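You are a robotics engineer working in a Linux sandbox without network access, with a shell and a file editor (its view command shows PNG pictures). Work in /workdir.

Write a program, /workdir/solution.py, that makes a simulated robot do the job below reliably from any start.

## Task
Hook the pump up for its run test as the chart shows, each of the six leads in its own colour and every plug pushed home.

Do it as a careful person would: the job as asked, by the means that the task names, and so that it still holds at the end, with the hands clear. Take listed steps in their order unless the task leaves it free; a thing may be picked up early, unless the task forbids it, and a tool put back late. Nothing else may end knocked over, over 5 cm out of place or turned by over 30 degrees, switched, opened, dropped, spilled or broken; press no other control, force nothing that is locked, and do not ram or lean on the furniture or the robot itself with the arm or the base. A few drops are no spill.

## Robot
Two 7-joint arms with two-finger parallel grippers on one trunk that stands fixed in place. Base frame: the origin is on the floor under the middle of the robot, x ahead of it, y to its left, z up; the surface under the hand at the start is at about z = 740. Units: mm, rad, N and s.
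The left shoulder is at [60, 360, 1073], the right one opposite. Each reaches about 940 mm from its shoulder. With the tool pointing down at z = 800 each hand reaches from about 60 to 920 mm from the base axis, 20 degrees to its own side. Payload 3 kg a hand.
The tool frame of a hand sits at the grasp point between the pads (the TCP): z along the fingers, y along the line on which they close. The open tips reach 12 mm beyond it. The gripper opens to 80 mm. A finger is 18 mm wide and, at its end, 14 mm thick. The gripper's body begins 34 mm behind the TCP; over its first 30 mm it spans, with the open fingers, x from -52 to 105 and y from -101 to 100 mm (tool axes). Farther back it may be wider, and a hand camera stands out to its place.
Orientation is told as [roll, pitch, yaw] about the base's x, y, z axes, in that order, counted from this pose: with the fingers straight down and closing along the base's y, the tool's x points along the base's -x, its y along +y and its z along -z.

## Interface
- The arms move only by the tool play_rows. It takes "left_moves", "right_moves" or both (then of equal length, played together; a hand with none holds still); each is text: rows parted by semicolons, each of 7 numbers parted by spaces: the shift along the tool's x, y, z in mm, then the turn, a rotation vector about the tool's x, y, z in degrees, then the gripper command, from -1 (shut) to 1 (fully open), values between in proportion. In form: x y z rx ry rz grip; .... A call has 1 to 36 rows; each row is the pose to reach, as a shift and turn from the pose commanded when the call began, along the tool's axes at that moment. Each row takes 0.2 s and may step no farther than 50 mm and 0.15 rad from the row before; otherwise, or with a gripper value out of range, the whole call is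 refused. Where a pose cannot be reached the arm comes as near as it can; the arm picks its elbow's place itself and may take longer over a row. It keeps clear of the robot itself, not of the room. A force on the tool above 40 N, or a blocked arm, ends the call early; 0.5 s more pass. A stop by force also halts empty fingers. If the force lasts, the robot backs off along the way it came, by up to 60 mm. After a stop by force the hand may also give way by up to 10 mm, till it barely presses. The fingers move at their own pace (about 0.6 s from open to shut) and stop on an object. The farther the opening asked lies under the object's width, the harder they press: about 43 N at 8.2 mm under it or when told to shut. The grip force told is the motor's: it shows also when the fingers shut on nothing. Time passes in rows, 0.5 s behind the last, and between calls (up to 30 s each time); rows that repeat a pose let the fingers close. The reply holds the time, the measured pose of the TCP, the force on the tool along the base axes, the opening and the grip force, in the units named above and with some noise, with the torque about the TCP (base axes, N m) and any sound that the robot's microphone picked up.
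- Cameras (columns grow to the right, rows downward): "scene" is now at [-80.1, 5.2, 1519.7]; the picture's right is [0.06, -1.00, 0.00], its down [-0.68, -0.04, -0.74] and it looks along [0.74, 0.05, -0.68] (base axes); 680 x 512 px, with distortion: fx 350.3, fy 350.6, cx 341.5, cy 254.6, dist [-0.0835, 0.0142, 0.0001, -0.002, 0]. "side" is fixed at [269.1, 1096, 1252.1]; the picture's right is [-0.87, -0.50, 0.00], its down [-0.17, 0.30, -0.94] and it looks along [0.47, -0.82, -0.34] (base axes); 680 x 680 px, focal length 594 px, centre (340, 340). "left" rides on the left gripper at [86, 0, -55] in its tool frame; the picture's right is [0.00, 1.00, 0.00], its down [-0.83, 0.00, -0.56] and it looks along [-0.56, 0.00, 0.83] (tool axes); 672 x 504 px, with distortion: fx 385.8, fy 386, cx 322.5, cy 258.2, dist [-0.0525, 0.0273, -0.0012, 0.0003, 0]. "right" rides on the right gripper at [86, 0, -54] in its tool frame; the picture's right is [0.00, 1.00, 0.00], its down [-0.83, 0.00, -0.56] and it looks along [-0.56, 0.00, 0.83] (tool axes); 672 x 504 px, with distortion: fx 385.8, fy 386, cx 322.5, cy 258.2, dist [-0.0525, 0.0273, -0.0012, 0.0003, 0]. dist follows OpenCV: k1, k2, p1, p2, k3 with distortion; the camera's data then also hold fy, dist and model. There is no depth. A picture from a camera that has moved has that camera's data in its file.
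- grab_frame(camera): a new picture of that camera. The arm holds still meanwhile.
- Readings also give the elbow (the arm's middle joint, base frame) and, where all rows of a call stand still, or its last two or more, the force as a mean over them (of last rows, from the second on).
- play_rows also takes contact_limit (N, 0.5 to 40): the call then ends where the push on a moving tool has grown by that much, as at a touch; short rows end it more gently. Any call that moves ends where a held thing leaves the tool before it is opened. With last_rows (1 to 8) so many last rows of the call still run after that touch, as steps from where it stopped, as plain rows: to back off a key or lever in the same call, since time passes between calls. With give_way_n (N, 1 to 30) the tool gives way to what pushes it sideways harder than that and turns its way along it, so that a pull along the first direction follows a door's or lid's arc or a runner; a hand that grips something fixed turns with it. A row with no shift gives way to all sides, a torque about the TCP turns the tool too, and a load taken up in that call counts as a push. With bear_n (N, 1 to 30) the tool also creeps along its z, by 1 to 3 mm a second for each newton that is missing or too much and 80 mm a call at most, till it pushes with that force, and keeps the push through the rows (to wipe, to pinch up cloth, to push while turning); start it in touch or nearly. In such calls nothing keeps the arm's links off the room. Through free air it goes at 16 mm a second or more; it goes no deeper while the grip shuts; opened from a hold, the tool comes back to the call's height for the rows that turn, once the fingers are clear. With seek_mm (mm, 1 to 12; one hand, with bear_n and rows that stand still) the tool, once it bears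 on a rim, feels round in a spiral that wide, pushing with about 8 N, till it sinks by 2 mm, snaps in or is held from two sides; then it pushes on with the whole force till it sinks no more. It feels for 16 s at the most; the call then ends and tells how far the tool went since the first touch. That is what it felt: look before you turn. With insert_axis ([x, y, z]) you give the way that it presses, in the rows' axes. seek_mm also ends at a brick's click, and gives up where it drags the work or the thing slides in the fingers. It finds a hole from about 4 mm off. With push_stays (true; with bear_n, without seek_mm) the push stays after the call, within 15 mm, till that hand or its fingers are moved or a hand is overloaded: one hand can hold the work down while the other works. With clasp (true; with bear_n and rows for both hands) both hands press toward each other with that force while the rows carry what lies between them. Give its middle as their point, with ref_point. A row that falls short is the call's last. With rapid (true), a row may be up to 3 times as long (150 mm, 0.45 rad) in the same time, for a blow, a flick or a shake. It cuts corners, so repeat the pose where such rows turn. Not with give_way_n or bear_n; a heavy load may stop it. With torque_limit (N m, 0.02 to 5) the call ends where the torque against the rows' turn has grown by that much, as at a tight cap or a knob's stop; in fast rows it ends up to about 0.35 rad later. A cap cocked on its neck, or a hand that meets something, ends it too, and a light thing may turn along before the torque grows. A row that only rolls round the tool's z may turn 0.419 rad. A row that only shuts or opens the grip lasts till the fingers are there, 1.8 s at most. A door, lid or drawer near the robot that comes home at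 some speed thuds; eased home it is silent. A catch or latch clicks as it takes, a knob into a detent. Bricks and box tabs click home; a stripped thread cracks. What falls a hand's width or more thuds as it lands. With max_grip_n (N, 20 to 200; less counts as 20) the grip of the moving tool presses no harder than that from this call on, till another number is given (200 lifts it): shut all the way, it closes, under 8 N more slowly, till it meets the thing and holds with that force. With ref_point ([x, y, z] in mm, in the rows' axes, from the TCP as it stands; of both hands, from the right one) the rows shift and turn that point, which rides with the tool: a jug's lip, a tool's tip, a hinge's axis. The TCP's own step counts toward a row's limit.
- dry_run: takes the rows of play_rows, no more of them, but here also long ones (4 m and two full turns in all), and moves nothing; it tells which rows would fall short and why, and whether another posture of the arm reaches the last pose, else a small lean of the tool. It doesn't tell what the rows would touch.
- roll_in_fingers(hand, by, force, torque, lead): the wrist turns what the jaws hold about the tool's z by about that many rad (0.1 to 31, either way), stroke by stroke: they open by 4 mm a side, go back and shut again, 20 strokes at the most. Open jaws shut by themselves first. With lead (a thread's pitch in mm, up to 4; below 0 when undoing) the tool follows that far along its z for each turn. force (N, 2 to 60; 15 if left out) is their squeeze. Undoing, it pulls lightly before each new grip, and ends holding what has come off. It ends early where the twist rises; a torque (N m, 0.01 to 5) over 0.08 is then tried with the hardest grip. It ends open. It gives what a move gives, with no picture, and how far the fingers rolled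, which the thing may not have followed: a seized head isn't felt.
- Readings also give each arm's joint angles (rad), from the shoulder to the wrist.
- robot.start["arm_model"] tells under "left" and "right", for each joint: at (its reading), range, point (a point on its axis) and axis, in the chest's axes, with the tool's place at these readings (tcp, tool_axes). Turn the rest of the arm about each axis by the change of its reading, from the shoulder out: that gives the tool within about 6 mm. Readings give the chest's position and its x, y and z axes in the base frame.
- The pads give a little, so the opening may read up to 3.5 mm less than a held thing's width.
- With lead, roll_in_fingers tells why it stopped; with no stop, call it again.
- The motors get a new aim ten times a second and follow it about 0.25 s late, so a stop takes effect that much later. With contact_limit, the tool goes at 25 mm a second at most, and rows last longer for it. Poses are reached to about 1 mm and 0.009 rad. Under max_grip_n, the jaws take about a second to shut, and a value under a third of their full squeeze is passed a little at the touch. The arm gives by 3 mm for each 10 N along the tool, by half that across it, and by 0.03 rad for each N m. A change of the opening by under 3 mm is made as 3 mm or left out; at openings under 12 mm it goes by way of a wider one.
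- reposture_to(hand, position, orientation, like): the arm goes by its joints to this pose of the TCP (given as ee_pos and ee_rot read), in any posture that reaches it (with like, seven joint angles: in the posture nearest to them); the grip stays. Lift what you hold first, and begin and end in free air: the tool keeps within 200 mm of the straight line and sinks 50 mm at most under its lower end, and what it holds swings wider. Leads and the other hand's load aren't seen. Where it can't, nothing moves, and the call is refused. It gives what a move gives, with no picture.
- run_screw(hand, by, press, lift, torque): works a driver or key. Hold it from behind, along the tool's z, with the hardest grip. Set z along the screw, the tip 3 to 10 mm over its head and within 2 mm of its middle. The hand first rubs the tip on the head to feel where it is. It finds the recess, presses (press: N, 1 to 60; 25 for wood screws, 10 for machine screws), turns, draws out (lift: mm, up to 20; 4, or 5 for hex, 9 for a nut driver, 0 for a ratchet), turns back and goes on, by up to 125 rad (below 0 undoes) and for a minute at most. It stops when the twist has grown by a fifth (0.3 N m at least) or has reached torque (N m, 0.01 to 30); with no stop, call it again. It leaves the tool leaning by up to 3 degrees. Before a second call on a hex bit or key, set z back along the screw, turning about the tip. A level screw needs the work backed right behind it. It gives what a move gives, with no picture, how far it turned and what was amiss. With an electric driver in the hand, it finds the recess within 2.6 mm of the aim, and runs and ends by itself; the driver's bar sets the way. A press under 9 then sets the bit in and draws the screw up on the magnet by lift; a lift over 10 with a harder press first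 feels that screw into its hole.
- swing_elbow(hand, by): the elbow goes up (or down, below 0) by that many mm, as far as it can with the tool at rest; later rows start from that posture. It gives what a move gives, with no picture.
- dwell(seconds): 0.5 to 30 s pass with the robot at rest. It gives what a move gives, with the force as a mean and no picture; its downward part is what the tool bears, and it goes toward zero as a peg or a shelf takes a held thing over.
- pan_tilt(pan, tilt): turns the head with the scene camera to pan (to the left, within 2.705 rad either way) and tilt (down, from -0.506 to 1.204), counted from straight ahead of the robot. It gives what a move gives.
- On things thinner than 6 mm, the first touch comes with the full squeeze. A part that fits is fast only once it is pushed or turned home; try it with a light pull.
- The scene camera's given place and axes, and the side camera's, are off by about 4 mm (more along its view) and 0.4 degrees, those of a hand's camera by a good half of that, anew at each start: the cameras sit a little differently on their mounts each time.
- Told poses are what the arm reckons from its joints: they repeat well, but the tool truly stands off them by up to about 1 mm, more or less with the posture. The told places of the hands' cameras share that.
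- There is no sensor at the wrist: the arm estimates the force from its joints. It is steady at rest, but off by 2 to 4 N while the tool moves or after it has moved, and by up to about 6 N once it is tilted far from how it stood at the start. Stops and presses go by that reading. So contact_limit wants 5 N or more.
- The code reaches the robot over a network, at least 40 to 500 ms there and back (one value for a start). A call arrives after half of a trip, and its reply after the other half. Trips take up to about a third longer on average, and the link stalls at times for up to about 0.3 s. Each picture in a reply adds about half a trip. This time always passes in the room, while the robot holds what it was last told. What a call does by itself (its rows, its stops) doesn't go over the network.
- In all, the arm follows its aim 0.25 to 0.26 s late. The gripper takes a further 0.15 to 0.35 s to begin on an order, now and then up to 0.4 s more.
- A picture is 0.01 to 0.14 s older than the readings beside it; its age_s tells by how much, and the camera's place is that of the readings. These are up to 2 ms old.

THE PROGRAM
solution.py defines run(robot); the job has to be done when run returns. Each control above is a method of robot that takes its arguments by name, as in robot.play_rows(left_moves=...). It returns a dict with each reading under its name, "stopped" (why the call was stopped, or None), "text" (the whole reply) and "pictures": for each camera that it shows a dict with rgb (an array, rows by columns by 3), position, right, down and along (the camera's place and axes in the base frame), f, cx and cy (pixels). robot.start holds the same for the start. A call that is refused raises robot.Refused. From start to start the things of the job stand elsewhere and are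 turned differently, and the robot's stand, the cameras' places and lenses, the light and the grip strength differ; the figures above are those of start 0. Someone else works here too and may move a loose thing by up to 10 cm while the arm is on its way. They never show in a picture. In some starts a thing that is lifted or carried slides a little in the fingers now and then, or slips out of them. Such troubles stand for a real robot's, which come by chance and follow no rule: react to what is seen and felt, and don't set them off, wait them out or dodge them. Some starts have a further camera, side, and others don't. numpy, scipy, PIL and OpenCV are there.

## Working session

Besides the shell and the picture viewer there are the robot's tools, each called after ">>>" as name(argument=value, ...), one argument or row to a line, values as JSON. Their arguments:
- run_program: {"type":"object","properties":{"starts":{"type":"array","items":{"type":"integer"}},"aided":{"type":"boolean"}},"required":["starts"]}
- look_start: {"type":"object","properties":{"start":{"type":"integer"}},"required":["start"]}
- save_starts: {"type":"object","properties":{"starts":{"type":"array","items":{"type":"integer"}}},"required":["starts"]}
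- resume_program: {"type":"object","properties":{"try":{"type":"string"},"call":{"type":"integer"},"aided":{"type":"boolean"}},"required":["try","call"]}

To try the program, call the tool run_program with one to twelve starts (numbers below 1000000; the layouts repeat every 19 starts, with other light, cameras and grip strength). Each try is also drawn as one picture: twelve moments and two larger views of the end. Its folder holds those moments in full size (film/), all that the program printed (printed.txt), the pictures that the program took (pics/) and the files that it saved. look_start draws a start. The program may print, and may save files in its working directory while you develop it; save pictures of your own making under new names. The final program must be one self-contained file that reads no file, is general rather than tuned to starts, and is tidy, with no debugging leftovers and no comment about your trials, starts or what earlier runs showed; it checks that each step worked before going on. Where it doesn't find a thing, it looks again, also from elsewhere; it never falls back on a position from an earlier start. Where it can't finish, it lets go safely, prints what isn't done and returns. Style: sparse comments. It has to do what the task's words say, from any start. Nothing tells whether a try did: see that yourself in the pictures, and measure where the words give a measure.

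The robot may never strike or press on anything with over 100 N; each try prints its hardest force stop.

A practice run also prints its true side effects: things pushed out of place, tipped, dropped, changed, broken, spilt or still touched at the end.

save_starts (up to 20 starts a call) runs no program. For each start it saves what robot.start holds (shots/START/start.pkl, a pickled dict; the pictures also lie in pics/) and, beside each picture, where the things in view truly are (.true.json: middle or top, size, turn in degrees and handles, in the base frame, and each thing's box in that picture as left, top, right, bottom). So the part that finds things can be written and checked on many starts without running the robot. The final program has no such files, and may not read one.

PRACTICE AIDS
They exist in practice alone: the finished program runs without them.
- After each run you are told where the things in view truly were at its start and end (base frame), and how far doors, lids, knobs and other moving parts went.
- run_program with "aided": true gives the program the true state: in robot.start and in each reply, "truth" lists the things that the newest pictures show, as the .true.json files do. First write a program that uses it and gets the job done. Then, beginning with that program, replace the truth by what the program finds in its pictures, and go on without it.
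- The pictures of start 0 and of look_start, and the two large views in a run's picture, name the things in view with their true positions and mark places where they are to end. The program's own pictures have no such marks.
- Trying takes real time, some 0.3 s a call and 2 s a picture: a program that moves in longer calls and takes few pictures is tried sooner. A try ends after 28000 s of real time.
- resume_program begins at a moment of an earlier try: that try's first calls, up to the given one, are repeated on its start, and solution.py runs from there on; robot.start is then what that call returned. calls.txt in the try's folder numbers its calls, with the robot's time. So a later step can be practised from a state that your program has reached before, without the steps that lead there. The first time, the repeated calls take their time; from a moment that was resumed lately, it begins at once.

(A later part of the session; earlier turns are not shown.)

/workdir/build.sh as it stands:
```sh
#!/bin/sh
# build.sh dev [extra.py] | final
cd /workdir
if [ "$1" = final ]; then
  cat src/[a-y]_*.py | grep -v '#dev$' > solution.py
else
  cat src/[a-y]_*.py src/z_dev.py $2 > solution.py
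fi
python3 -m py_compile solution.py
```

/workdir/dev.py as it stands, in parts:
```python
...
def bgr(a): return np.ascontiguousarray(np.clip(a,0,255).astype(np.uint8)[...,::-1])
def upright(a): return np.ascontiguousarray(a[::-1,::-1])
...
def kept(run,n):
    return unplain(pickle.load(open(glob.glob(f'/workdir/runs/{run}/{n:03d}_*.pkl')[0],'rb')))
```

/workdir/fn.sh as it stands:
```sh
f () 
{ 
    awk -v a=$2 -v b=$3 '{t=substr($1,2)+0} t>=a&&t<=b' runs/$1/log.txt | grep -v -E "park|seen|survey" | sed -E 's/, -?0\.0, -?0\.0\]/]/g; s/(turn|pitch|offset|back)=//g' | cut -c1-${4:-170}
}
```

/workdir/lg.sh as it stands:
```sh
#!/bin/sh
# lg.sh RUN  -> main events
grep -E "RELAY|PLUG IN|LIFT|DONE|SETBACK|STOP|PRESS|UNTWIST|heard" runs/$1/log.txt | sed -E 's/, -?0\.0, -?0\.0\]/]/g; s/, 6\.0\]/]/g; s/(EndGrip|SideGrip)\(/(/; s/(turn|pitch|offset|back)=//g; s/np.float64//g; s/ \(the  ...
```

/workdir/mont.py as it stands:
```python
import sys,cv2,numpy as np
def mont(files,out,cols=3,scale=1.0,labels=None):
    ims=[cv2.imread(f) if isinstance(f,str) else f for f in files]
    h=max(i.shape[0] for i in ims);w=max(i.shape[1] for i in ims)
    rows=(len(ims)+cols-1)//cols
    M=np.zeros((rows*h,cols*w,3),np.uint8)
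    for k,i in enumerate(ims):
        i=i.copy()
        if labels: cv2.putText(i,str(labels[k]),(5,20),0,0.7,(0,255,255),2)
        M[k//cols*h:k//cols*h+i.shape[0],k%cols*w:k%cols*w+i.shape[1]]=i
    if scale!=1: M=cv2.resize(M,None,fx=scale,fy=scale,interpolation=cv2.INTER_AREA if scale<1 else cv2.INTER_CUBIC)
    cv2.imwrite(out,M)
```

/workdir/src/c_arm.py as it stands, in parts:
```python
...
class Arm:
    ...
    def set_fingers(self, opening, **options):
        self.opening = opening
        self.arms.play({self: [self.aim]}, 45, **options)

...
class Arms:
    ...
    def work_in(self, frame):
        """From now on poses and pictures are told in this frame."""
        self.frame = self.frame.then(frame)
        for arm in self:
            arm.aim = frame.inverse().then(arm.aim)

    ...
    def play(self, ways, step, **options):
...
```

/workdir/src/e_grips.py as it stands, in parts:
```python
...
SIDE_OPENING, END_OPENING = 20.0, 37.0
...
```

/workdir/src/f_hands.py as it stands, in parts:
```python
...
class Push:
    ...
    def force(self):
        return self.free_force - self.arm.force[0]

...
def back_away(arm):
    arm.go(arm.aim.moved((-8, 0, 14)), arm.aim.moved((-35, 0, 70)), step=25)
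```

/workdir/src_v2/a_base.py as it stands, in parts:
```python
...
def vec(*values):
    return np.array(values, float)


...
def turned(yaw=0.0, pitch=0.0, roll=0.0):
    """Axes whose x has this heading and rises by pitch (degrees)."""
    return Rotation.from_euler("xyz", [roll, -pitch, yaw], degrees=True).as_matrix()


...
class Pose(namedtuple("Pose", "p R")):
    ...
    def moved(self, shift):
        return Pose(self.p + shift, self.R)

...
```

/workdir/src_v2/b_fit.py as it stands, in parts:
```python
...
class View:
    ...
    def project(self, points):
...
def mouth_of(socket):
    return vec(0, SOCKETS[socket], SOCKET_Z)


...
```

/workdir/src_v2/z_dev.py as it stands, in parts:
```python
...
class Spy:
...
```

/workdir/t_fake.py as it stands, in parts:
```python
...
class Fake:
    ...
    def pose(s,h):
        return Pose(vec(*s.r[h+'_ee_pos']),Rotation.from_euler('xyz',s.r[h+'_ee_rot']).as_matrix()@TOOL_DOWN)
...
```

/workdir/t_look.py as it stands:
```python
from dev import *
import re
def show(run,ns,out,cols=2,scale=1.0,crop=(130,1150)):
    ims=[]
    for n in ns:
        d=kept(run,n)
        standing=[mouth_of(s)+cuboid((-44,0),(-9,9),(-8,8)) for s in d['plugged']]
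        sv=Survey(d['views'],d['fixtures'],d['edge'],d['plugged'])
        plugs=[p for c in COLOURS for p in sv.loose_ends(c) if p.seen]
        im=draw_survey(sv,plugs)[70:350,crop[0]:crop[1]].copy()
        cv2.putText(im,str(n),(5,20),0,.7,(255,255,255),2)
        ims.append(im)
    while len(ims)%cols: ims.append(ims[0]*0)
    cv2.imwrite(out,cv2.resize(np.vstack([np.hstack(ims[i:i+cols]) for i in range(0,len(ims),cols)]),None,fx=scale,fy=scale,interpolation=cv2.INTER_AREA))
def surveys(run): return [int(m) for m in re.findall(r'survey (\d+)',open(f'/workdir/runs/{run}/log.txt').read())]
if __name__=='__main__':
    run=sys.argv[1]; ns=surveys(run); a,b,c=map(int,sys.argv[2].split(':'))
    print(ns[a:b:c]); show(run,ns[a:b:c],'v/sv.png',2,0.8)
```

```bash
cd /workdir; . ./fn.sh; f 016_start18 422 457 170; echo; f 016_start18 625 657 170; echo; f 016_start18 762 802 170 | grep -v look; f 016_start18 821 862 170 | grep -v look
```

```text
[422s c242] PLUG IN red pump U1 right [-107.5, -142.3, 6.0][-11.8] SideGrip(0, 29, 8) 
[430s c245] close 33 [-105.7, -144.9, 12.5][-14.9, 8.0, -9.0] 0.79 [2.3, -2.2, 6.5]
[436s c248] took SideGrip(0, 29, 8) rest -0.30 z 0.60 gap 11.00 
[439s c250] mouth [0.0, 0.1, -0.2] 0.88 F [-2.4, 0.1, 0.9]
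[439s c250] held 34 [-92.0, -171.5, 56.7][-0.9, 2.9, 29.8] 0.73 gap 11.00 
[443s c253] held 35 [-38.0, -113.7, 41.9][-0.1, 0.3, 28.2] 0.76 gap 11.00 
[444s c254] tip [-2.9, -0.2, -0.0] allowed 21.49 pitch 25.73
[447s c255] push 10.50 9 -> 8.81 F 4.40 snap False
[449s c256] push 20.50 30 -> 13.55 F 23.51 snap False
[452s c257] bear 30 {'give_way_n': 2} -> 15.26 F 29.10 [-30.1, 2.1, 4.9] snap True
[457s c260] DONE pump U1 True

[626s c357] mouth [0.0, 0.3, -0.6] 0.94 F [-1.8, -0.2, 0.9]
[626s c357] held 52 [-92.3, -209.4, 53.1][-0.4, -0.8, -1.2] 0.80 gap 12.30 
[631s c360] held 53 [-38.3, -152.2, 41.5][0.1, -0.1, -0.5] 0.76 gap 12.30 
[632s c361] tip [-3.4, -0.4, 0.4] allowed 22.65 pitch 28.99
[635s c362] push 10.50 9 -> 8.76 F 4.69 snap False
[637s c363] push 20.50 30 -> 13.76 F 22.08 snap False
[640s c364] bear 30 {'give_way_n': 2} -> 22.61 F 20.69 [-22.5, 0.7, 2.4] snap False
[646s c369] regrip 13.50 12.90 [-0.3, -0.5, -0.1]
[649s c371] push 20.50 30 -> 14.28 F 20.60 snap False
[652s c372] bear 30 {'give_way_n': 2} -> 18.11 F 26.40 [-26.6, 0.9, 1.4] snap True
[656s c375] DONE pump U2 True

[762s c439] PRESS pump U2 12.90
[768s c443] regrip 12.90 12.90 [0.1, 0.1, -0.2]
[771s c445] push 20.50 30 -> 13.28 F 21.19 snap False
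[774s c446] bear 30 {'give_way_n': 2} -> 13.86 F 31.39 [-30.2, 2.8, 3.0] snap False
[778s c450] PRESS pump U1 12.55
[784s c454] regrip 12.55 11.20 [-0.6, -2.2, 0.0]
[787s c456] push 20.50 30 -> 13.33 F 25.10 snap False
[789s c457] bear 30 {'give_way_n': 2} -> 13.61 F 28.70 [-29.1, 1.6, 5.3] snap False
[821s c480] PRESS pump U2 13.46
[828s c484] regrip 13.46 12.90 [0.1, -0.2, -0.3]
[831s c486] push 20.50 30 -> 13.64 F 21.88 snap False
[833s c487] bear 30 {'give_way_n': 2} -> 13.92 F 30.49 [-29.7, 3.1, 1.9] snap False
[838s c491] PRESS pump U1 13.10
[844s c495] regrip 13.10 11.20 [-0.1, -3.3, -1.1]
[847s c497] push 20.50 30 -> 13.07 F 24.60 snap False
[849s c498] bear 30 {'give_way_n': 2} -> 13.35 F 30.60 [-30.3, 0.6, 1.4] snap False
[852s c499] bear 24 {} -> 13.96 F 22.61 [-22.3, -0.7, 4.3] snap False
```

```bash
cd /workdir; sed -n '256,262p' runs/016_start18/calls.txt | cut -c1-260; grep -h "heard" runs/01*/log.txt | sed 's/.*heard/heard/' | sort | uniq -c; for s in 0 4 11 18; do echo == $s; grep -E "push|bear|DONE" runs/016_start$s/log.txt | grep -v "push 10.50 9 -> [789]" | sed -E 's/^\[[0-9]+s (c[0-9]+)\]/\1/; s/\{.*\}//; s/\[.*\]//; s/snap //' | tr '\n' ';' | sed 's/DONE \([^;]*\);/\1\n/g' | cut -c1-250; done
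```

```text
256 449.2 s play_rows
257 451.8 s play_rows
258 452.8 s play_rows
259 455.5 s play_rows
260 457.1 s play_rows
261 459.7 s play_rows
262 459.9 s grab_frame
      4 heard: thud
      1 heard: thud, thud, thud, thud
== 0
c128 push 20.50 30 -> 14.45 F 16.62 True;c131 pump U1 True
c150 push 20.50 30 -> 15.66 F 16.01 True;c153 tester L True
c214 push 20.50 30 -> 14.53 F 19.20 True;c217 tester COM True
c257 push 20.50 30 -> 14.93 F 16.60 True;c260 pump Z2 True
c279 push 20.50 30 -> 14.34 F 19.83 True;c282 capacitor C1 True
c300 push 9.68 9 -> 8.78 F 6.80 False;c306 push 20.50 30 -> 12.54 F 23.50 False;c307 bear 30  -> 14.43 F 32.30  True;c310 tester AUX True
c328 push 20.50 30 -> 13.36 F 21.41 True;c331 pump U2 True
c372 push 20.50 30 -> 13.13 F 21.01 True;c375 pump PE True
c418 push 20.50 30 -> 13.36 F 24.80 True;c421 pump Z1 True
c440 push 20.50 30 -> 13.18 F 27.17 True;c443 capacitor C2 True
c461 push 20.50 30 -> 15.01 F 16.20 True;c464 tester N True
c483 push 10.50 9 -> 5.49 F -0.10 False;c484 bear 9  -> 8.55 F 9.10  False;c490 push 20.50 30 -> 10.02 F 3.90 False;c491 bear 14  -> 10.20 F 13.40  False;c492 bear 22  -> 14.25 F 22.40  True;c495 tester PE True
== 4
c161 push 20.50 30 -> 13.13 F 22.30 True;c164 pump U1 True
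c186 push 20.50 30 -> 8.70 F 1.90 False;c187 bear 14  -> 9.02 F 12.10  False;c188 bear 22  -> 13.24 F 21.60  True;c191 tester L True
c212 push 20.50 30 -> 14.05 F 21.10 True;c215 pump Z2 True
c235 push 10.50 9 -> 3.96 F 0.70 False;c236 bear 9  -> 7.13 F 8.30  False;c237 push 20.50 30 -> 9.39 F 31.40 False;c238 bear 24  -> 12.90 F 23.80  False;c244 push 20.50 30 -> 14.58 F 17.70 False;c245 bear 22  -> 16.56 F 21.40  True;c248 tester COM Tr
c297 push 10.50 9 -> 1.65 F -1.60 False;c298 bear 9  -> 5.38 F 6.79  False;c299 push 20.50 30 -> 6.64 F 2.79 False;c300 bear 14  -> 6.90 F 12.10  False;c301 bear 22  -> 8.65 F 17.50  False;c302 bear 30  -> 12.90 F 27.20  True;c306 capacitor C2 True
c328 push 20.50 30 -> 13.98 F 18.69 True;c331 tester PE True
c352 push 10.50 9 -> -2.40 F -0.50 False;c357 push 10.50 9 -> -2.99 F -0.90 False;c362 push 10.50 9 -> -3.72 F -2.30 False;c368 push 20.50 30 -> 12.13 F 24.30 True;c371 pump PE True
c393 push 20.50 30 -> 13.96 F 18.99 True;c396 tester N True
c418 push 20.50 30 -> 13.02 F 24.41 True;c421 pump U2 True
c467 push 20.50 30 -> 8.66 F 1.90 False;c468 bear 14  -> 8.68 F 11.10  False;c469 bear 22  -> 9.11 F 16.90  False;c470 bear 30  -> 13.20 F 25.00  True;c473 pump Z1 True
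== 11
c224 push 20.50 30 -> 16.10 F 12.89 True;c227 tester COM True
c248 push 20.50 30 -> 13.90 F 21.81 True;c251 tester N True
c318 push 10.50 9 -> 1.83 F 0.50 False;c319 bear 9  -> 2.06 F 7.10  False;c324 push 10.50 9 -> 2.24 F 1.00 False;c325 bear 9  -> 2.49 F 10.50  False;c330 push 10.50 9 -> 2.08 F 0.20 False;c331 bear 9  -> 2.34 F 11.70  False;c337 push 10.50 9 -> 2.57 
c419 push 10.50 9 -> 0.17 F -0.70 False;c430 push 20.50 30 -> 14.29 F 18.10 True;c433 pump PE True
c484 push 20.50 30 -> 15.51 F 14.90 True;c487 tester L True
c507 push 20.50 30 -> 13.03 F 21.79 False;c508 bear 30  -> 13.08 F 30.88  False;c509 bear 24  -> 17.84 F 23.79  True;c512 pump Z2 True
c568 push 10.50 9 -> 6.31 F 0.40 False;c569 bear 9  -> 7.84 F 9.91  False;c570 push 20.50 30 -> 12.50 F 23.92 True;c573 capacitor C2 True
c592 push 20.50 30 -> 13.86 F 20.39 True;c595 pump Z1 True
c614 push 20.50 30 -> 14.56 F 17.99 True;c617 pump U1 True
c636 push 20.50 30 -> 14.79 F 7.31 True;c639 pump U2 True
c658 push 20.50 30 -> 12.73 F 23.77 True;c661 capacitor C1 True
c679 push 20.50 30 -> 13.25 F 21.50 True;c682 tester AUX True
c709 push 20.50 30 -> 15.29 F 19.40 False;c710 bear 30  -> 15.38 F 31.60  False;c720 push 20.50 30 -> 14.99 F 17.80 False;c721 bear 22  -> 15.07 F 18.90  False;c722 bear 30  -> 15.16 F 27.20  False;c752 push 20.50 30 -> 14.29 F 24.10 False;c753 bear 
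== 18
c102 push 20.50 30 -> 17.22 F 15.11 True;c105 pump Z2 True
c139 push 20.50 30 -> 14.29 F 17.13 False;c140 bear 22  -> 18.32 F 15.60  False;c146 push 20.50 30 -> 14.89 F 16.82 True;c149 tester L True
c173 push 20.50 30 -> 14.70 F 18.04 False;c174 bear 22  -> 17.59 F 20.72  True;c177 tester PE True
c195 push 10.50 9 -> 1.37 F 1.49 False;c196 bear 9  -> 9.12 F 5.29  False;c197 push 20.50 30 -> 12.13 F 26.07 False;c198 bear 30  -> 21.51 F 21.80  False;c204 push 20.50 30 -> 15.34 F 17.11 False;c205 bear 22  -> 17.27 F 22.00  True;c208 pump PE True
c231 push 20.50 30 -> 16.42 F 13.61 False;c232 bear 22  -> 19.86 F 18.19  True;c235 tester COM True
c256 push 20.50 30 -> 13.55 F 23.51 False;c257 bear 30  -> 15.26 F 29.10  True;c260 pump U1 True
c297 push 20.50 30 -> 16.55 F 14.42 True;c300 capacitor C2 True
c318 push 20.50 30 -> 12.21 F 18.01 False;c319 bear 22  -> 13.66 F 16.71  False;c320 bear 30  -> 17.42 F 27.60  True;c323 pump Z1 True
c341 push 10.50 9 -> 10.17 F 3.31 False;c342 push 20.50 30 -> 17.25 F 9.71 True;c345 tester N True
c363 push 20.50 30 -> 13.76 F 22.08 False;c364 bear 30  -> 22.61 F 20.69  False;c371 push 20.50 30 -> 14.28 F 20.60 False;c372 bear 30  -> 18.11 F 26.40  True;c375 pump U2 True
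c394 push 20.50 30 -> 17.00 F 12.39 True;c397 capacitor C1 True
c415 push 10.50 9 -> 10.71 F 1.30 False;c416 push 20.50 30 -> 18.20 F 6.19 True;c419 tester AUX True
c445 push 20.50 30 -> 13.28 F 21.19 False;c446 bear 30  -> 13.86 F 31.39  False;c456 push 20.50 30 -> 13.33 F 25.10 False;c457 bear 30  -> 13.61 F 28.70  False;c486 push 20.50 30 -> 13.64 F 21.88 False;c487 bear 30  -> 13.92 F 30.49  False;c497 push 
```

```bash
cd /workdir; grep frame runs/016_start18/log.txt | head -1; cat > x6.py <<'E'


def run(robot):
    robot = Spy(robot)
    arms = Arms(robot); _ARMS.append(arms)
    arms.work_in(Pose(vec(*RIG[:3]), turned(RIG[3])))
    arm = arms.both[1]; arm.opening = 0
    p0 = arm.pose
    def show(tag):
        print(tag, (arm.pose.p - p0.p).round(1), arm.force.round(1), arm.gap, [l for l in arms.readings["text"].split("\n") if l.startswith("heard")], arms.readings["stopped"])
    show("start")
    arms.play({arm: [arm.aim] * 3}, 45); show("still")
    for k in range(PULLS):
        arms.play({arm: [arm.aim.moved((-2.5, 0, 0))]}, 45); show("back")
    if PULLS:
        for k in range(8):
            arms.play({arm: [arm.aim.moved((2, 0, 0))]}, 45); show("forth")
            if arm.force[0] < -34: break
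        arm.aim = arm.pose
        arms.play({arm: [arm.aim.moved((-3, 0, 0))]}, 45) if False else None
    arm.set_fingers(SIDE_OPENING); show("open")
    arm.aim = arm.pose
    back_away(arm)
RIG=(782.1,-299.9,740.6,0.3)
PULLS=3
E
./build.sh dev x6.py
```

```text
[5s c6] frame [782.1, -299.9, 740.6][0.3, 0.0, 0.0] edge -242.00 1
```

>>> resume_program(
  try="016_start18",
  call=257,
)

```text
start 18: the program ran to its end; ended at 466 s after 12 calls; force stops 0; side effects: none; picture: runs/017_start18/film.png
truly, at the start (base frame, mm): red test lead middle [747.0, -390.0, 743.0]; red test plug middle [776.0, -112.0, 746.0], turned -6.0 degrees; red test plug middle [718.0, -668.0, 746.0], turned 174.0 degrees; blue test lead middle [736.0, -307.0, 743.0]; blue test plug middle [764.0, -28.0, 746.0], turned -6.0 degrees; blue test plug middle [710.0, -585.0, 746.0], turned 174.0 degrees; green test lead middle [612.0, -212.0, 743.0]; green test plug middle [617.0, 67.0, 746.0], turned -1.0 degrees; green test plug middle [632.0, -488.0, 746.0], turned -164.0 degrees; yellow test lead middle [578.0, -313.0, 743.0]; yellow test plug middle [579.0, -34.0, 746.0], turned 0.0 degrees; yellow test plug middle [577.0, -593.0, 746.0], turned 180.0 degrees; white test lead middle [694.0, -152.0, 743.0]; white test plug middle [719.0, 127.0, 746.0], turned -5.0 degrees; white test plug middle [666.0, -430.0, 746.0], turned 175.0 degrees; black test lead middle [611.0, -392.0, 743.0]
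truly, at the end (base frame, mm): red test lead middle [663.0, -293.0, 765.0]; red test plug middle [774.0, -110.0, 782.0], turned 91.0 degrees; red test plug middle [772.0, -414.0, 782.0], turned -30.0 degrees; blue test lead middle [685.0, -303.0, 744.0]; blue test plug middle [665.0, -33.0, 746.0], turned -9.0 degrees; blue test plug middle [669.0, -574.0, 746.0], turned 171.0 degrees; green test lead middle [736.0, -357.0, 773.0]; green test plug middle [774.0, -186.0, 782.0], turned -90.0 degrees; green test plug middle [774.0, -566.0, 782.0], turned -91.0 degrees; yellow test lead middle [578.0, -313.0, 743.0]; yellow test plug middle [579.0, -34.0, 746.0], turned 0.0 degrees; yellow test plug middle [577.0, -593.0, 746.0], turned 180.0 degrees; white test lead middle [698.0, -152.0, 744.0]; white test plug middle [726.0, 126.0, 746.0], turned -6.0 degrees; white test plug middle [711.0, -427.0, 749.0], turned -156.0 degrees; black test lead middle [702.0, -301.0, 764.0]
start [0. 0. 0.] [-30.1   2.2   4.9] 11.0 ['heard: snap'] None
still [0. 0. 0.] [-30.2   2.3   4.8] 11.0 [] None
back [ 0.   0.1 -0.1] [-21.6   1.2   2.7] 11.0 [] None
back [-0.1  0.1 -0.2] [-14.9   1.4   1.4] 11.0 [] None
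back [-0.8  0.  -0.4] [-7.6  0.  -0.4] 11.0 [] None
forth [-0.9  0.  -0.4] [-11.8   0.6   0.5] 11.0 [] None
forth [-0.9  0.  -0.3] [-18.1   1.2   2. ] 11.0 [] None
forth [-0.8  0.  -0.3] [-24.8   0.8   3.3] 11.0 [] None
forth [-0.8 -0.1 -0.2] [-30.7   1.8   4.8] 11.0 [] None
forth [-0.3 -0.1 -0.3] [-35.9   1.7   4.9] 11.0 [] None
open [-0.9 -0.2 -0.4] [-0.6  1.4  1.2] 20.1 [] None
```

```bash
cd /workdir; cat > t_a.py <<'E'
from dev import *
a=upright(bgr(kept('016_start18',73)['view'].rgb)); b=upright(bgr(kept('016_start18',35)['view'].rgb))
v=kept('016_start18',73)['view']; c=v.project(mouth_of('pump U2')+(-10,0,0))
z=upright(cv2.resize(bgr(cv2.getRectSubPix(v.rgb,(268,100),(float(c[0]),float(c[1])))),None,fx=5,fy=5,interpolation=cv2.INTER_CUBIC))
top=np.hstack([a,b]); cv2.imwrite('v/a.png',np.vstack([top[:,:1340],z]))
E
python3 t_a.py
```

```text
(no output)
```

View /workdir/v/a.png

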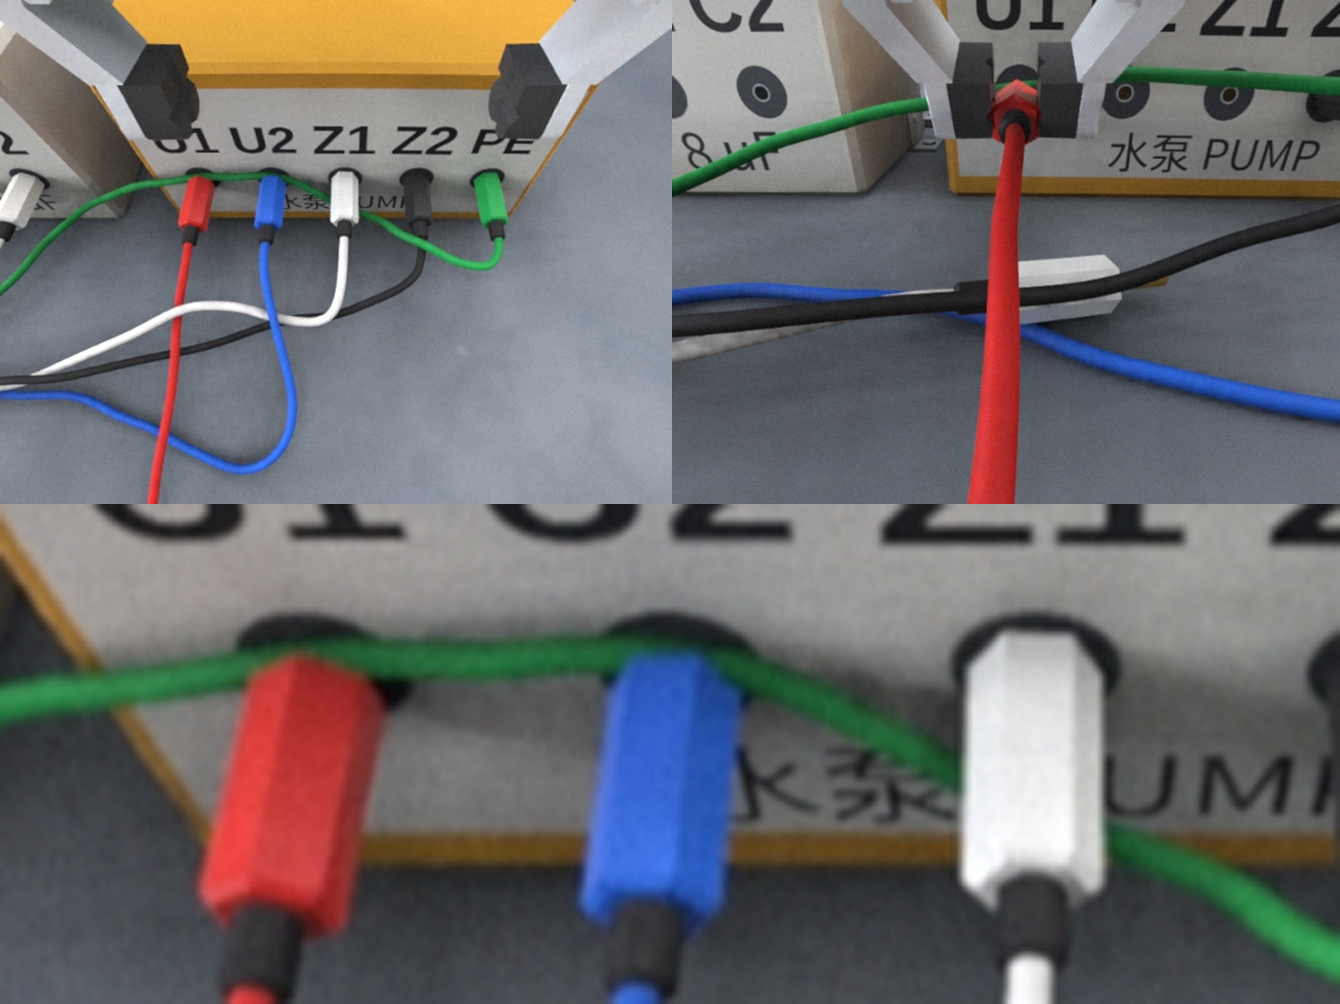

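```bash
cd /workdir; python3 t_look.py 016_start18 3:13:1; ./lg.sh 016_start18 | sed -n 4,5p >/dev/null
```

```text
[8, 10, 14, 16, 20, 24, 28, 32, 36, 38]
```

View /workdir/v/sv.png

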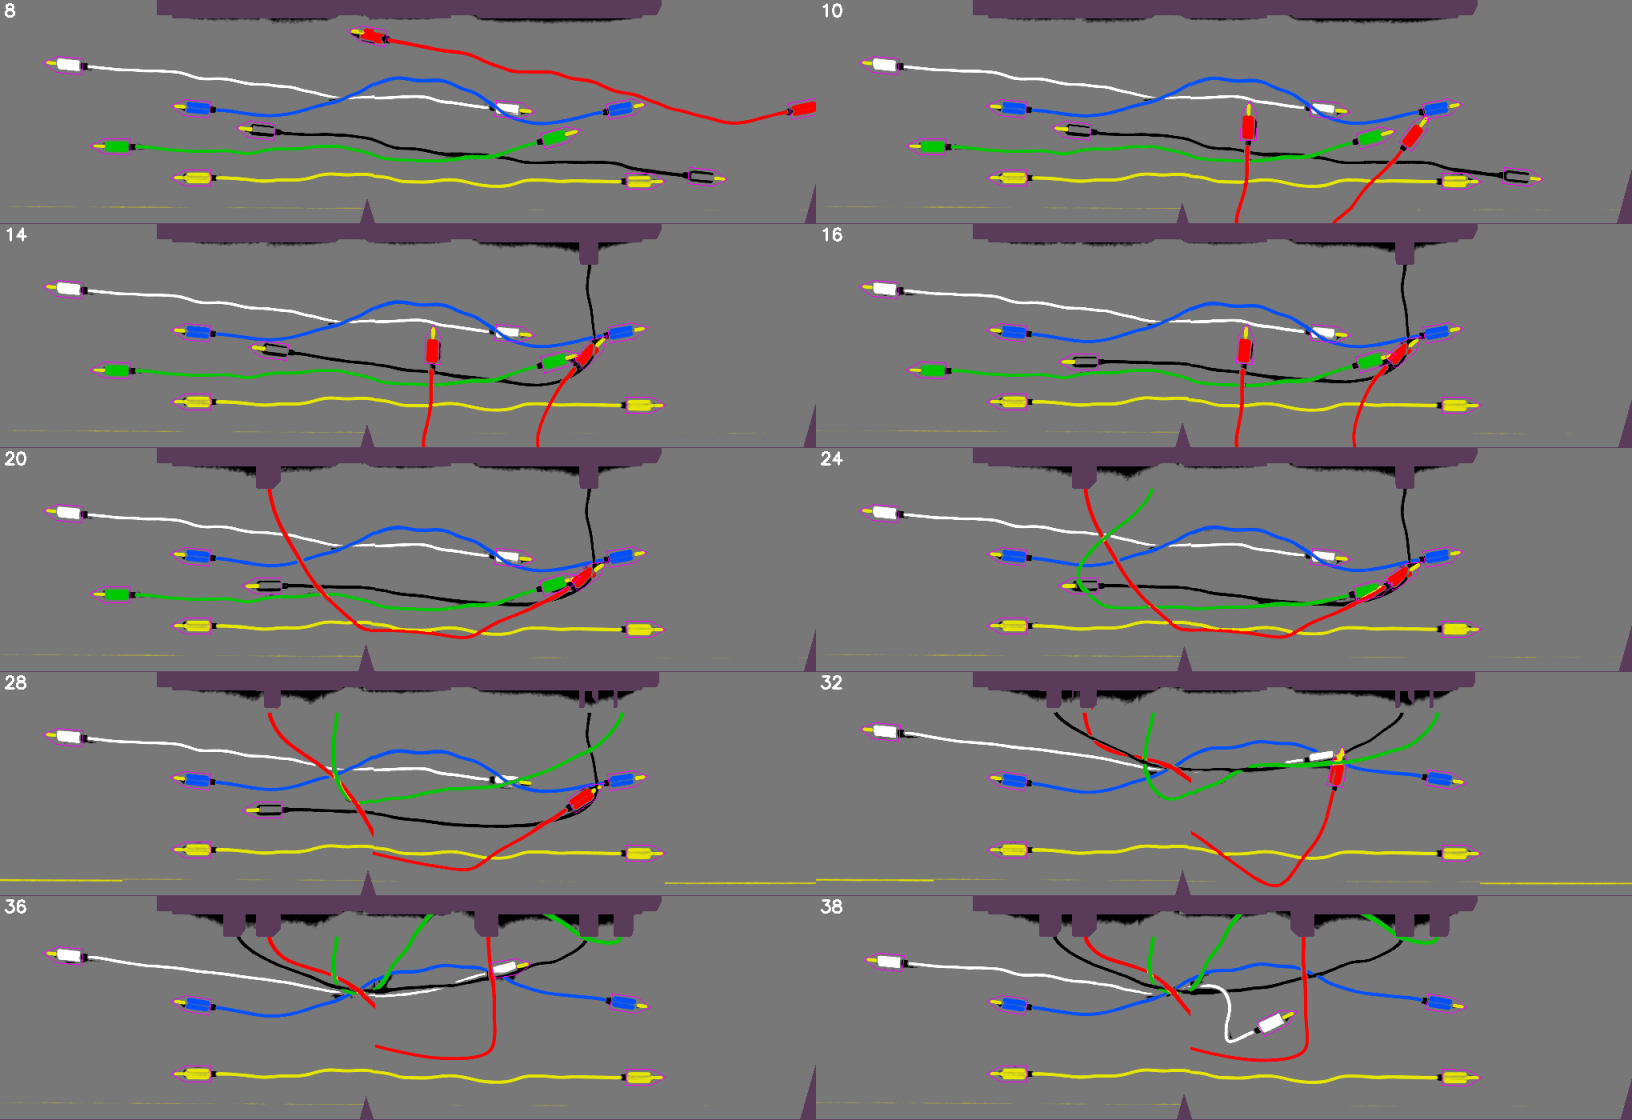

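```bash
cd /workdir; ./lg.sh 016_start0 150 | grep -v DONE; echo; ./lg.sh 016_start11 150 | grep -v DONE; . ./fn.sh; f 016_start18 92 97 200
```

```text
[10s c16] RELAY red right [-71.8, -345.5][-94.5] to [-120.0, -372.0][-84.0] (90, 30, 4)
[46s c37] RELAY blue left [-53.5, 323.0][91.2] to [-198.0, 324.0][84.0] (-90, 30, 4)
[83s c58] RELAY red left [-36.2, 168.6][74.8] to [-120.0, 144.0][84.0] (-90, 30, 4)
[114s c79] RELAY white left [-35.6, 393.9][82.3] to [-126.0, 372.0][84.0] (-90, 30, 4)
[146s c97] RELAY blue right [-16.9, -184.0][-75.5] to [-216.0, -216.0][-84.0] (90, 34, -3)
[171s c107] SETBACK a hand fell short of its aim
[180s c113] PLUG IN red pump U1 right [-116.7, -372.8][-87.2] (0, 29, 8) 
[223s c135] PLUG IN red tester L left [-152.4, 146.7][84.4] (0, 33, 11) crowded
[265s c160] RELAY black left [-93.0, 285.5][61.3] to [-144.0, 288.0][84.0] (-90, 30, 4)
[281s c167]    STOP stopped in row 4 (left hand): the held thing left the tool
[282s c167] SETBACK stopped in row 4 (left hand): the held thing left the tool
[297s c175] PLUG IN green tester PE left [-163.8, 390.4][89.9] (0, 33, 11) 
[342s c195] SETBACK the plug sat badly in the fingers
[346s c199] PLUG IN black tester COM left [-95.7, 288.8][68.6] (0, 33, 11) crowded
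[387s c227] RELAY black right [-117.2, -238.3][-113.4] to [-156.0, -228.0][-84.0] (90, 30, 4)
[418s c243] PLUG IN black pump Z2 right [-160.0, -230.0][-91.7] (0, 29, 8) 
[458s c264] PLUG IN yellow capacitor C1 right [-182.2, -309.0][-87.1] (0, 29, 8) 
[502s c286] PLUG IN yellow tester AUX left [-204.2, 230.5][93.8] (0, 33, 11) crowded
[556s c314] PLUG IN blue pump U2 right [-214.3, -214.9][-102.0] (0, 29, 8) 
[601s c342] LIFT blue right pinch [-149.3, -62.7, 14.3][-46.0, -20.0, 180.0] 149 of 525 + 0.00 to [-156.0, 252.0][84.0] via [-75.4, -123.1, 173.3][-46
[621s c349] SETBACK the fingers didn't close on the cord
[638s c358] PLUG IN green pump PE right [-167.6, -142.4][-92.1] (0, 29, 8) 
[679s c379] PLUG IN white capacitor C2 left [-144.0, 297.6][34.0] (0, 29, 8) 
[714s c394] SETBACK the plug sat badly in the fingers
[717s c398] PLUG IN white pump Z1 right [-136.9, -144.9][-102.7] (0, 26, 8) 
[769s c425] PLUG IN white capacitor C2 left [-147.4, 289.3][68.5] (0, 29, 8) 
[811s c447] PLUG IN blue tester N left [-193.0, 292.8][96.9] (0, 33, 11) 
[851s c468] PLUG IN green tester PE left [-163.4, 212.1][97.6] (0, 33, 11) crowded

[8s c14] RELAY white left [-87.2, 322.0][86.2] to [-149.0, 312.0][84.0] (-90, 30, 4)
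[32s c32] RELAY red left [-54.6, 206.6][91.1] to [-119.0, 228.0][84.0] (-90, 30, 4)
[57s c52] RELAY blue left [-45.2, 412.3][91.6] to [-119.0, 408.0][84.0] (-90, 30, 4)
[82s c71] RELAY red right [-41.4, -307.7][-83.7] to [-161.0, -312.0][-84.0] (90, 30, 4)
[108s c89] RELAY blue right [-29.2, -126.9][-88.2] to [-143.0, -96.0][-84.0] (90, 30, 4)
[136s c108] RELAY black left [-38.0, 64.0][48.0] to [-137.0, 60.0][84.0] (-78, 35.3, -5)
[154s c116] SETBACK the fingers didn't close on the plug
[163s c126] LIFT black right pinch [-101.2, -249.2, 14.3][133.3, -20.0, 180.0] 185 of 506 + 0 to [-137.0, 60.0][84.0] via [-101.2, -249.2, 392.3][133.
[233s c147] RELAY blue left [-96.1, 302.1][86.6] to [-119.0, 252.0][84.0] (180, 22, -7)
[265s c168] RELAY red left [-94.1, 86.1][102.8] to [-137.0, 60.0][84.0] (-90, 30, 4)
[278s c175]    STOP stopped in row 6 (left hand): the held thing left the tool
[280s c175] SETBACK stopped in row 6 (left hand): the held thing left the tool
[298s c190] LIFT red left pinch [-70.8, 15.0, 14.3][129.4, -20.0, 180.0] 435 of 491 + 0 to [-137.0, 60.0][84.0] via [-70.8, 15.0, 127.3][129.4, -20.0,
[314s c197] SETBACK the fingers didn't close on the cord
[333s c208] PLUG IN black tester COM left [-162.6, -116.6][68.4] (0, 33, 11) crowded
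[378s c234] PLUG IN blue tester N left [-121.6, 246.4][76.2] (0, 33, 11) 
[412s c257] RELAY red left [-97.9, 92.9][107.6] to [-119.0, 228.0][84.0] (-90, 30, 4)
[426s c265]    STOP stopped in row 4 (left hand): the held thing left the tool
[428s c265] SETBACK stopped in row 4 (left hand): the held thing left the tool
[442s c275] RELAY red left [-98.3, 95.9][110.5] to [-119.0, 228.0][84.0] (-90, 30, 4)
[460s c282] SETBACK the fingers didn't close on the plug
[469s c290] RELAY red left [-94.1, 89.3][111.7] to [-119.0, 228.0][84.0] (-90, 30, 4)
[487s c297] SETBACK the fingers didn't close on the plug
[496s c303] PLUG IN black pump Z2 right [-28.8, -124.8][6.9] (0, 29, 8) crowded
[579s c359] SETBACK the plug sat badly in the fingers
[586s c370] LIFT red right pinch [-68.9, -118.4, 14.3][-168.0, -20.0, -180.0] 281 of 372 + 0 to [-143.0, 72.0][84.0] via [-68.9, -118.4, 162.3][-168.0
[594s c373] SETBACK the cord isn't where it was seen
[604s c381] PLUG IN green tester PE left [-183.5, 356.6][91.7] (0, 33, 11) 
[648s c406] PLUG IN green pump PE right [-181.8, -185.2][-89.1] (0, 26, 8) 
[694s c439] RELAY red right [-79.0, -12.2][102.1] to [-161.0, 108.0][84.0] (-90, 30, 4)
[726s c459] PLUG IN blue pump U2 right [-131.6, -144.8][-118.1] (0, 29, 8) crowded
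[735s c462] SETBACK the plug isn't where it was seen
[748s c470] PLUG IN red tester L left [-158.5, 112.4][97.3] (0, 33, 11) 
[782s c491] PLUG IN black pump Z2 right [-96.1, 38.5][0.4] (0, 29, 8) crowded
[824s c521] RELAY blue right [-101.6, -111.3][-175.2] to [-179.0, -120.0][-84.0] (-102, 30, 4)
[834s c525] SETBACK the plug isn't where it was seen
[842s c535] RELAY blue right [-101.6, -111.4][-174.9] to [-179.0, -120.0][-84.0] (180, 0, 0)
[876s c554] PLUG IN white capacitor C2 left [-147.9, 313.3][77.5] (0, 29, 8) 
[915s c577] PLUG IN white pump Z1 right [-142.7, -221.1][-93.5] (0, 29, 8) 
[952s c599] PLUG IN red pump U1 right [-183.7, -214.8][-99.4] (0, 26, 8) 
[989s c621] PLUG IN blue pump U2 left [-178.6, -121.5][-129.3] (0, 29, 8) 
[1030s c643] PLUG IN yellow capacitor C1 right [-205.7, -280.5][-87.1] (0, 29, 8) 
[1068s c665] PLUG IN yellow tester AUX left [-211.8, 261.9][92.5] (0, 33, 11) 
[1128s c703] PRESS tester COM 15.50
[1144s c714] PRESS pump Z2 15.50
[1191s c746] PRESS tester COM 15.50
[1208s c757] PRESS pump Z2 15.50
[96s c74] LIFT red right pinch [-74.9, -190.6, 14.3][-136.7, -20.0, -180.0] 289 of 505 + 0 to [-136.0, -12.0, 6.0][84.0] via [-74.9, -190.6, 287.3][-136.7, -20.0, -180.0] [-140.7, -56.8, 279.0][-126.0
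```

```bash
cd /workdir; python3 t_look.py 016_start0 0:14:1; . ./fn.sh; f 016_start0 146 180 150; f 016_start0 265 345 150
```

```text
[2, 4, 6, 8, 10, 12, 16, 20, 22, 26, 30, 32, 36, 40]
[146s c97] RELAY blue right [-16.9, -184.0, 6.0][-75.5] to [-216.0, -216.0, 6.0][-84.0] EndGrip(90, 34, -3)
[155s c100] close 11 [-19.9, -184.4, 8.0][-74.3, -1.3, -6.9] 0.91 [-0.4, -3.0, 2.0]
[163s c103] took EndGrip(90, 34, -3) rest -2.77 z -2.47 gap 26.90 
[171s c107] SETBACK a hand fell short of its aim
[180s c113] PLUG IN red pump U1 right [-116.7, -372.8, 6.0][-87.2] SideGrip(0, 29, 8) 
[265s c160] RELAY black left [-93.0, 285.5, 6.0][61.3] to [-144.0, 288.0, 6.0][84.0] EndGrip(-90, 30, 4)
[273s c163] close 21 [-93.1, 284.3, 7.1][60.7, -0.4, -0.2] 0.87 [-1.1, -0.5, 1.1]
[281s c166] took EndGrip(-90, 30, 4) rest 0.17 z -0.43 gap 26.90 
[281s c167]    STOP stopped in row 4 (left hand): the held thing left the tool; the commanded pose is now the measured one
[282s c167] SETBACK stopped in row 4 (left hand): the held thing left the tool; the commanded pose is now the measured one
[297s c175] PLUG IN green tester PE left [-163.8, 390.4, 6.0][89.9] SideGrip(0, 33, 11) 
[308s c179] close 23 [-164.8, 389.0, 6.9][89.6, 0.0, 0.5] 0.98 [-1.4, 1.0, 0.9]
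[315s c182] took SideGrip(0, 33, 11) rest 0.32 z 0.42 gap 12.20 
[320s c184] mouth [-0.0, -0.8, 0.1] 1.00 F [1.7, 3.1, 0.3]
[320s c184] held 24 [-89.9, 172.0, 54.4][1.2, 8.5, -3.7] 0.91 gap 12.20 
[325s c187] held 25 [-37.8, 113.6, 42.4][-0.1, 0.2, -4.1] 0.91 gap 12.20 
[342s c195] SETBACK the plug sat badly in the fingers
```

View /workdir/v/sv.png

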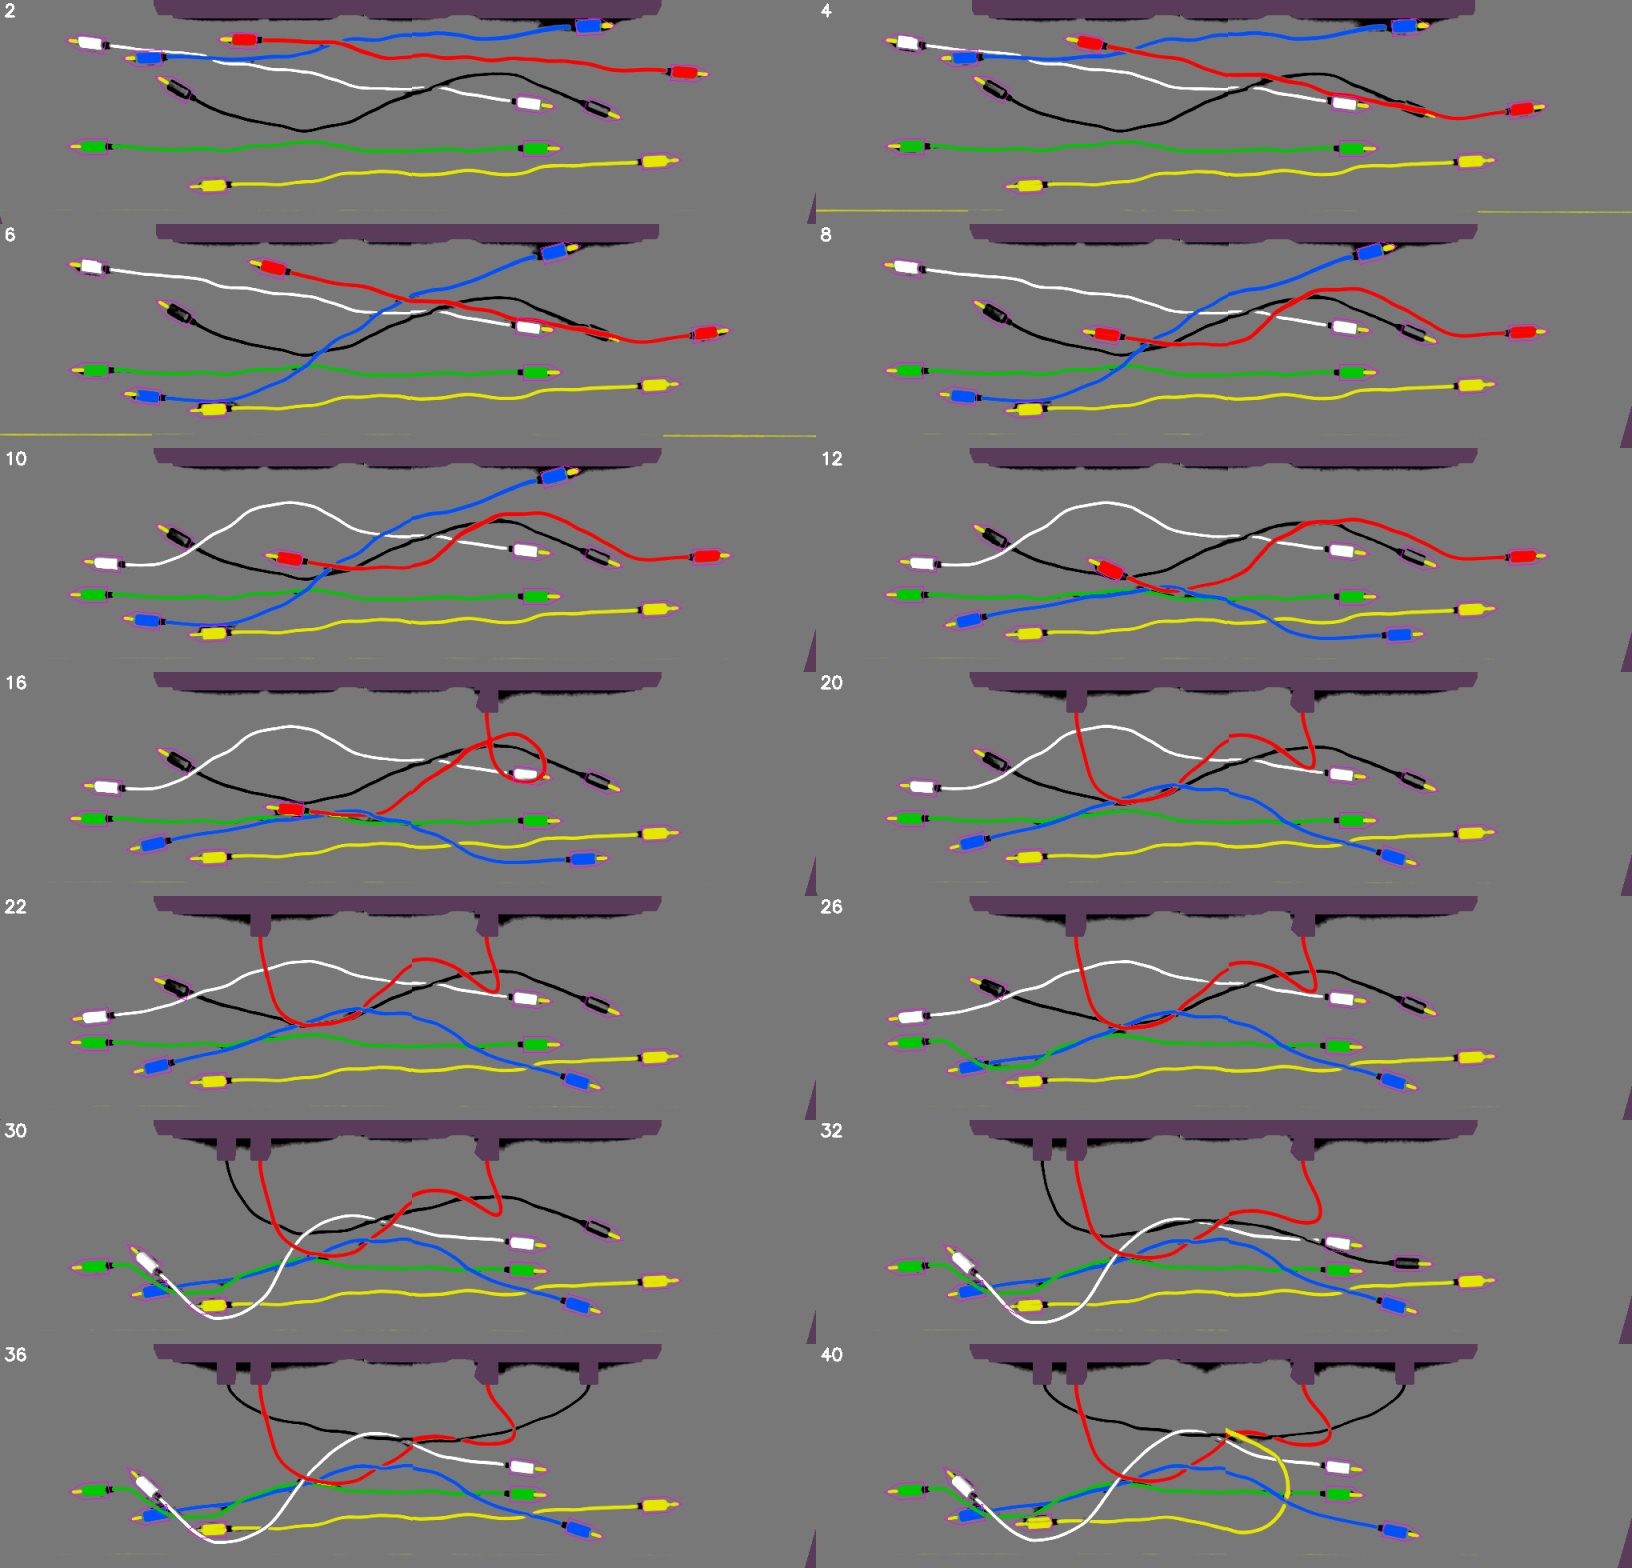

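```bash
cd /workdir; python3 t_look.py 016_start11 0:14:1; . ./fn.sh; f 016_start11 136 156 150;  f 016_start11 265 281 150; f 016_start11 412 488 150
```

```text
[2, 4, 6, 8, 10, 12, 14, 16, 18, 20, 22, 26, 30, 32]
[136s c108] RELAY black left [-38.0, 64.0, 6.0][48.0] to [-137.0, 60.0, 6.0][84.0] EndGrip(-78, 35.3, -5)
[146s c112] close 13 [-41.4, 69.6, 5.4][41.3, -1.5, -1.8] 0.91 [1.9, 6.3, -0.6]
[154s c116] took EndGrip(-78, 35.3, -5) rest 2.64 z 2.74 gap 0.00 
[154s c116] SETBACK the fingers didn't close on the plug
[265s c168] RELAY red left [-94.1, 86.1, 6.0][102.8] to [-137.0, 60.0, 6.0][84.0] EndGrip(-90, 30, 4)
[272s c171] close 19 [-96.0, 86.2, 5.4][102.0, 0.1, 0.2] 0.89 [0.5, 1.9, -0.6]
[278s c174] took EndGrip(-90, 30, 4) rest 0.29 z -0.21 gap 26.90 
[278s c175]    STOP stopped in row 6 (left hand): the held thing left the tool; the commanded pose is now the measured one
[280s c175] SETBACK stopped in row 6 (left hand): the held thing left the tool; the commanded pose is now the measured one
[412s c257] RELAY red left [-97.9, 92.9, 6.0][107.6] to [-119.0, 228.0, 6.0][84.0] EndGrip(-90, 30, 4)
[421s c261] close 31 [-100.3, 92.8, 5.3][107.3, -0.1, 0.6] 0.56 [0.7, 2.3, -0.7]
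[426s c264] took EndGrip(-90, 30, 4) rest 0.84 z 1.94 gap 26.90 
[426s c265]    STOP stopped in row 4 (left hand): the held thing left the tool; the commanded pose is now the measured one
[428s c265] SETBACK stopped in row 4 (left hand): the held thing left the tool; the commanded pose is now the measured one
[442s c275] RELAY red left [-98.3, 95.9, 6.0][110.5] to [-119.0, 228.0, 6.0][84.0] EndGrip(-90, 30, 4)
[452s c279] close 33 [-100.1, 95.9, 5.1][109.2, -0.5, 0.6] 0.66 [0.6, 1.7, -0.9]
[460s c282] took EndGrip(-90, 30, 4) rest 1.69 z 3.39 gap 2.60 
[460s c282] SETBACK the fingers didn't close on the plug
[469s c290] RELAY red left [-94.1, 89.3, 6.0][111.7] to [-119.0, 228.0, 6.0][84.0] EndGrip(-90, 30, 4)
[478s c294] close 35 [-95.9, 88.3, 5.1][110.8, -0.3, 0.7] 0.91 [-0.3, 2.0, -0.9]
[487s c297] took EndGrip(-90, 30, 4) rest 0.13 z -0.07 gap 2.70 
[487s c297] SETBACK the fingers didn't close on the plug
```

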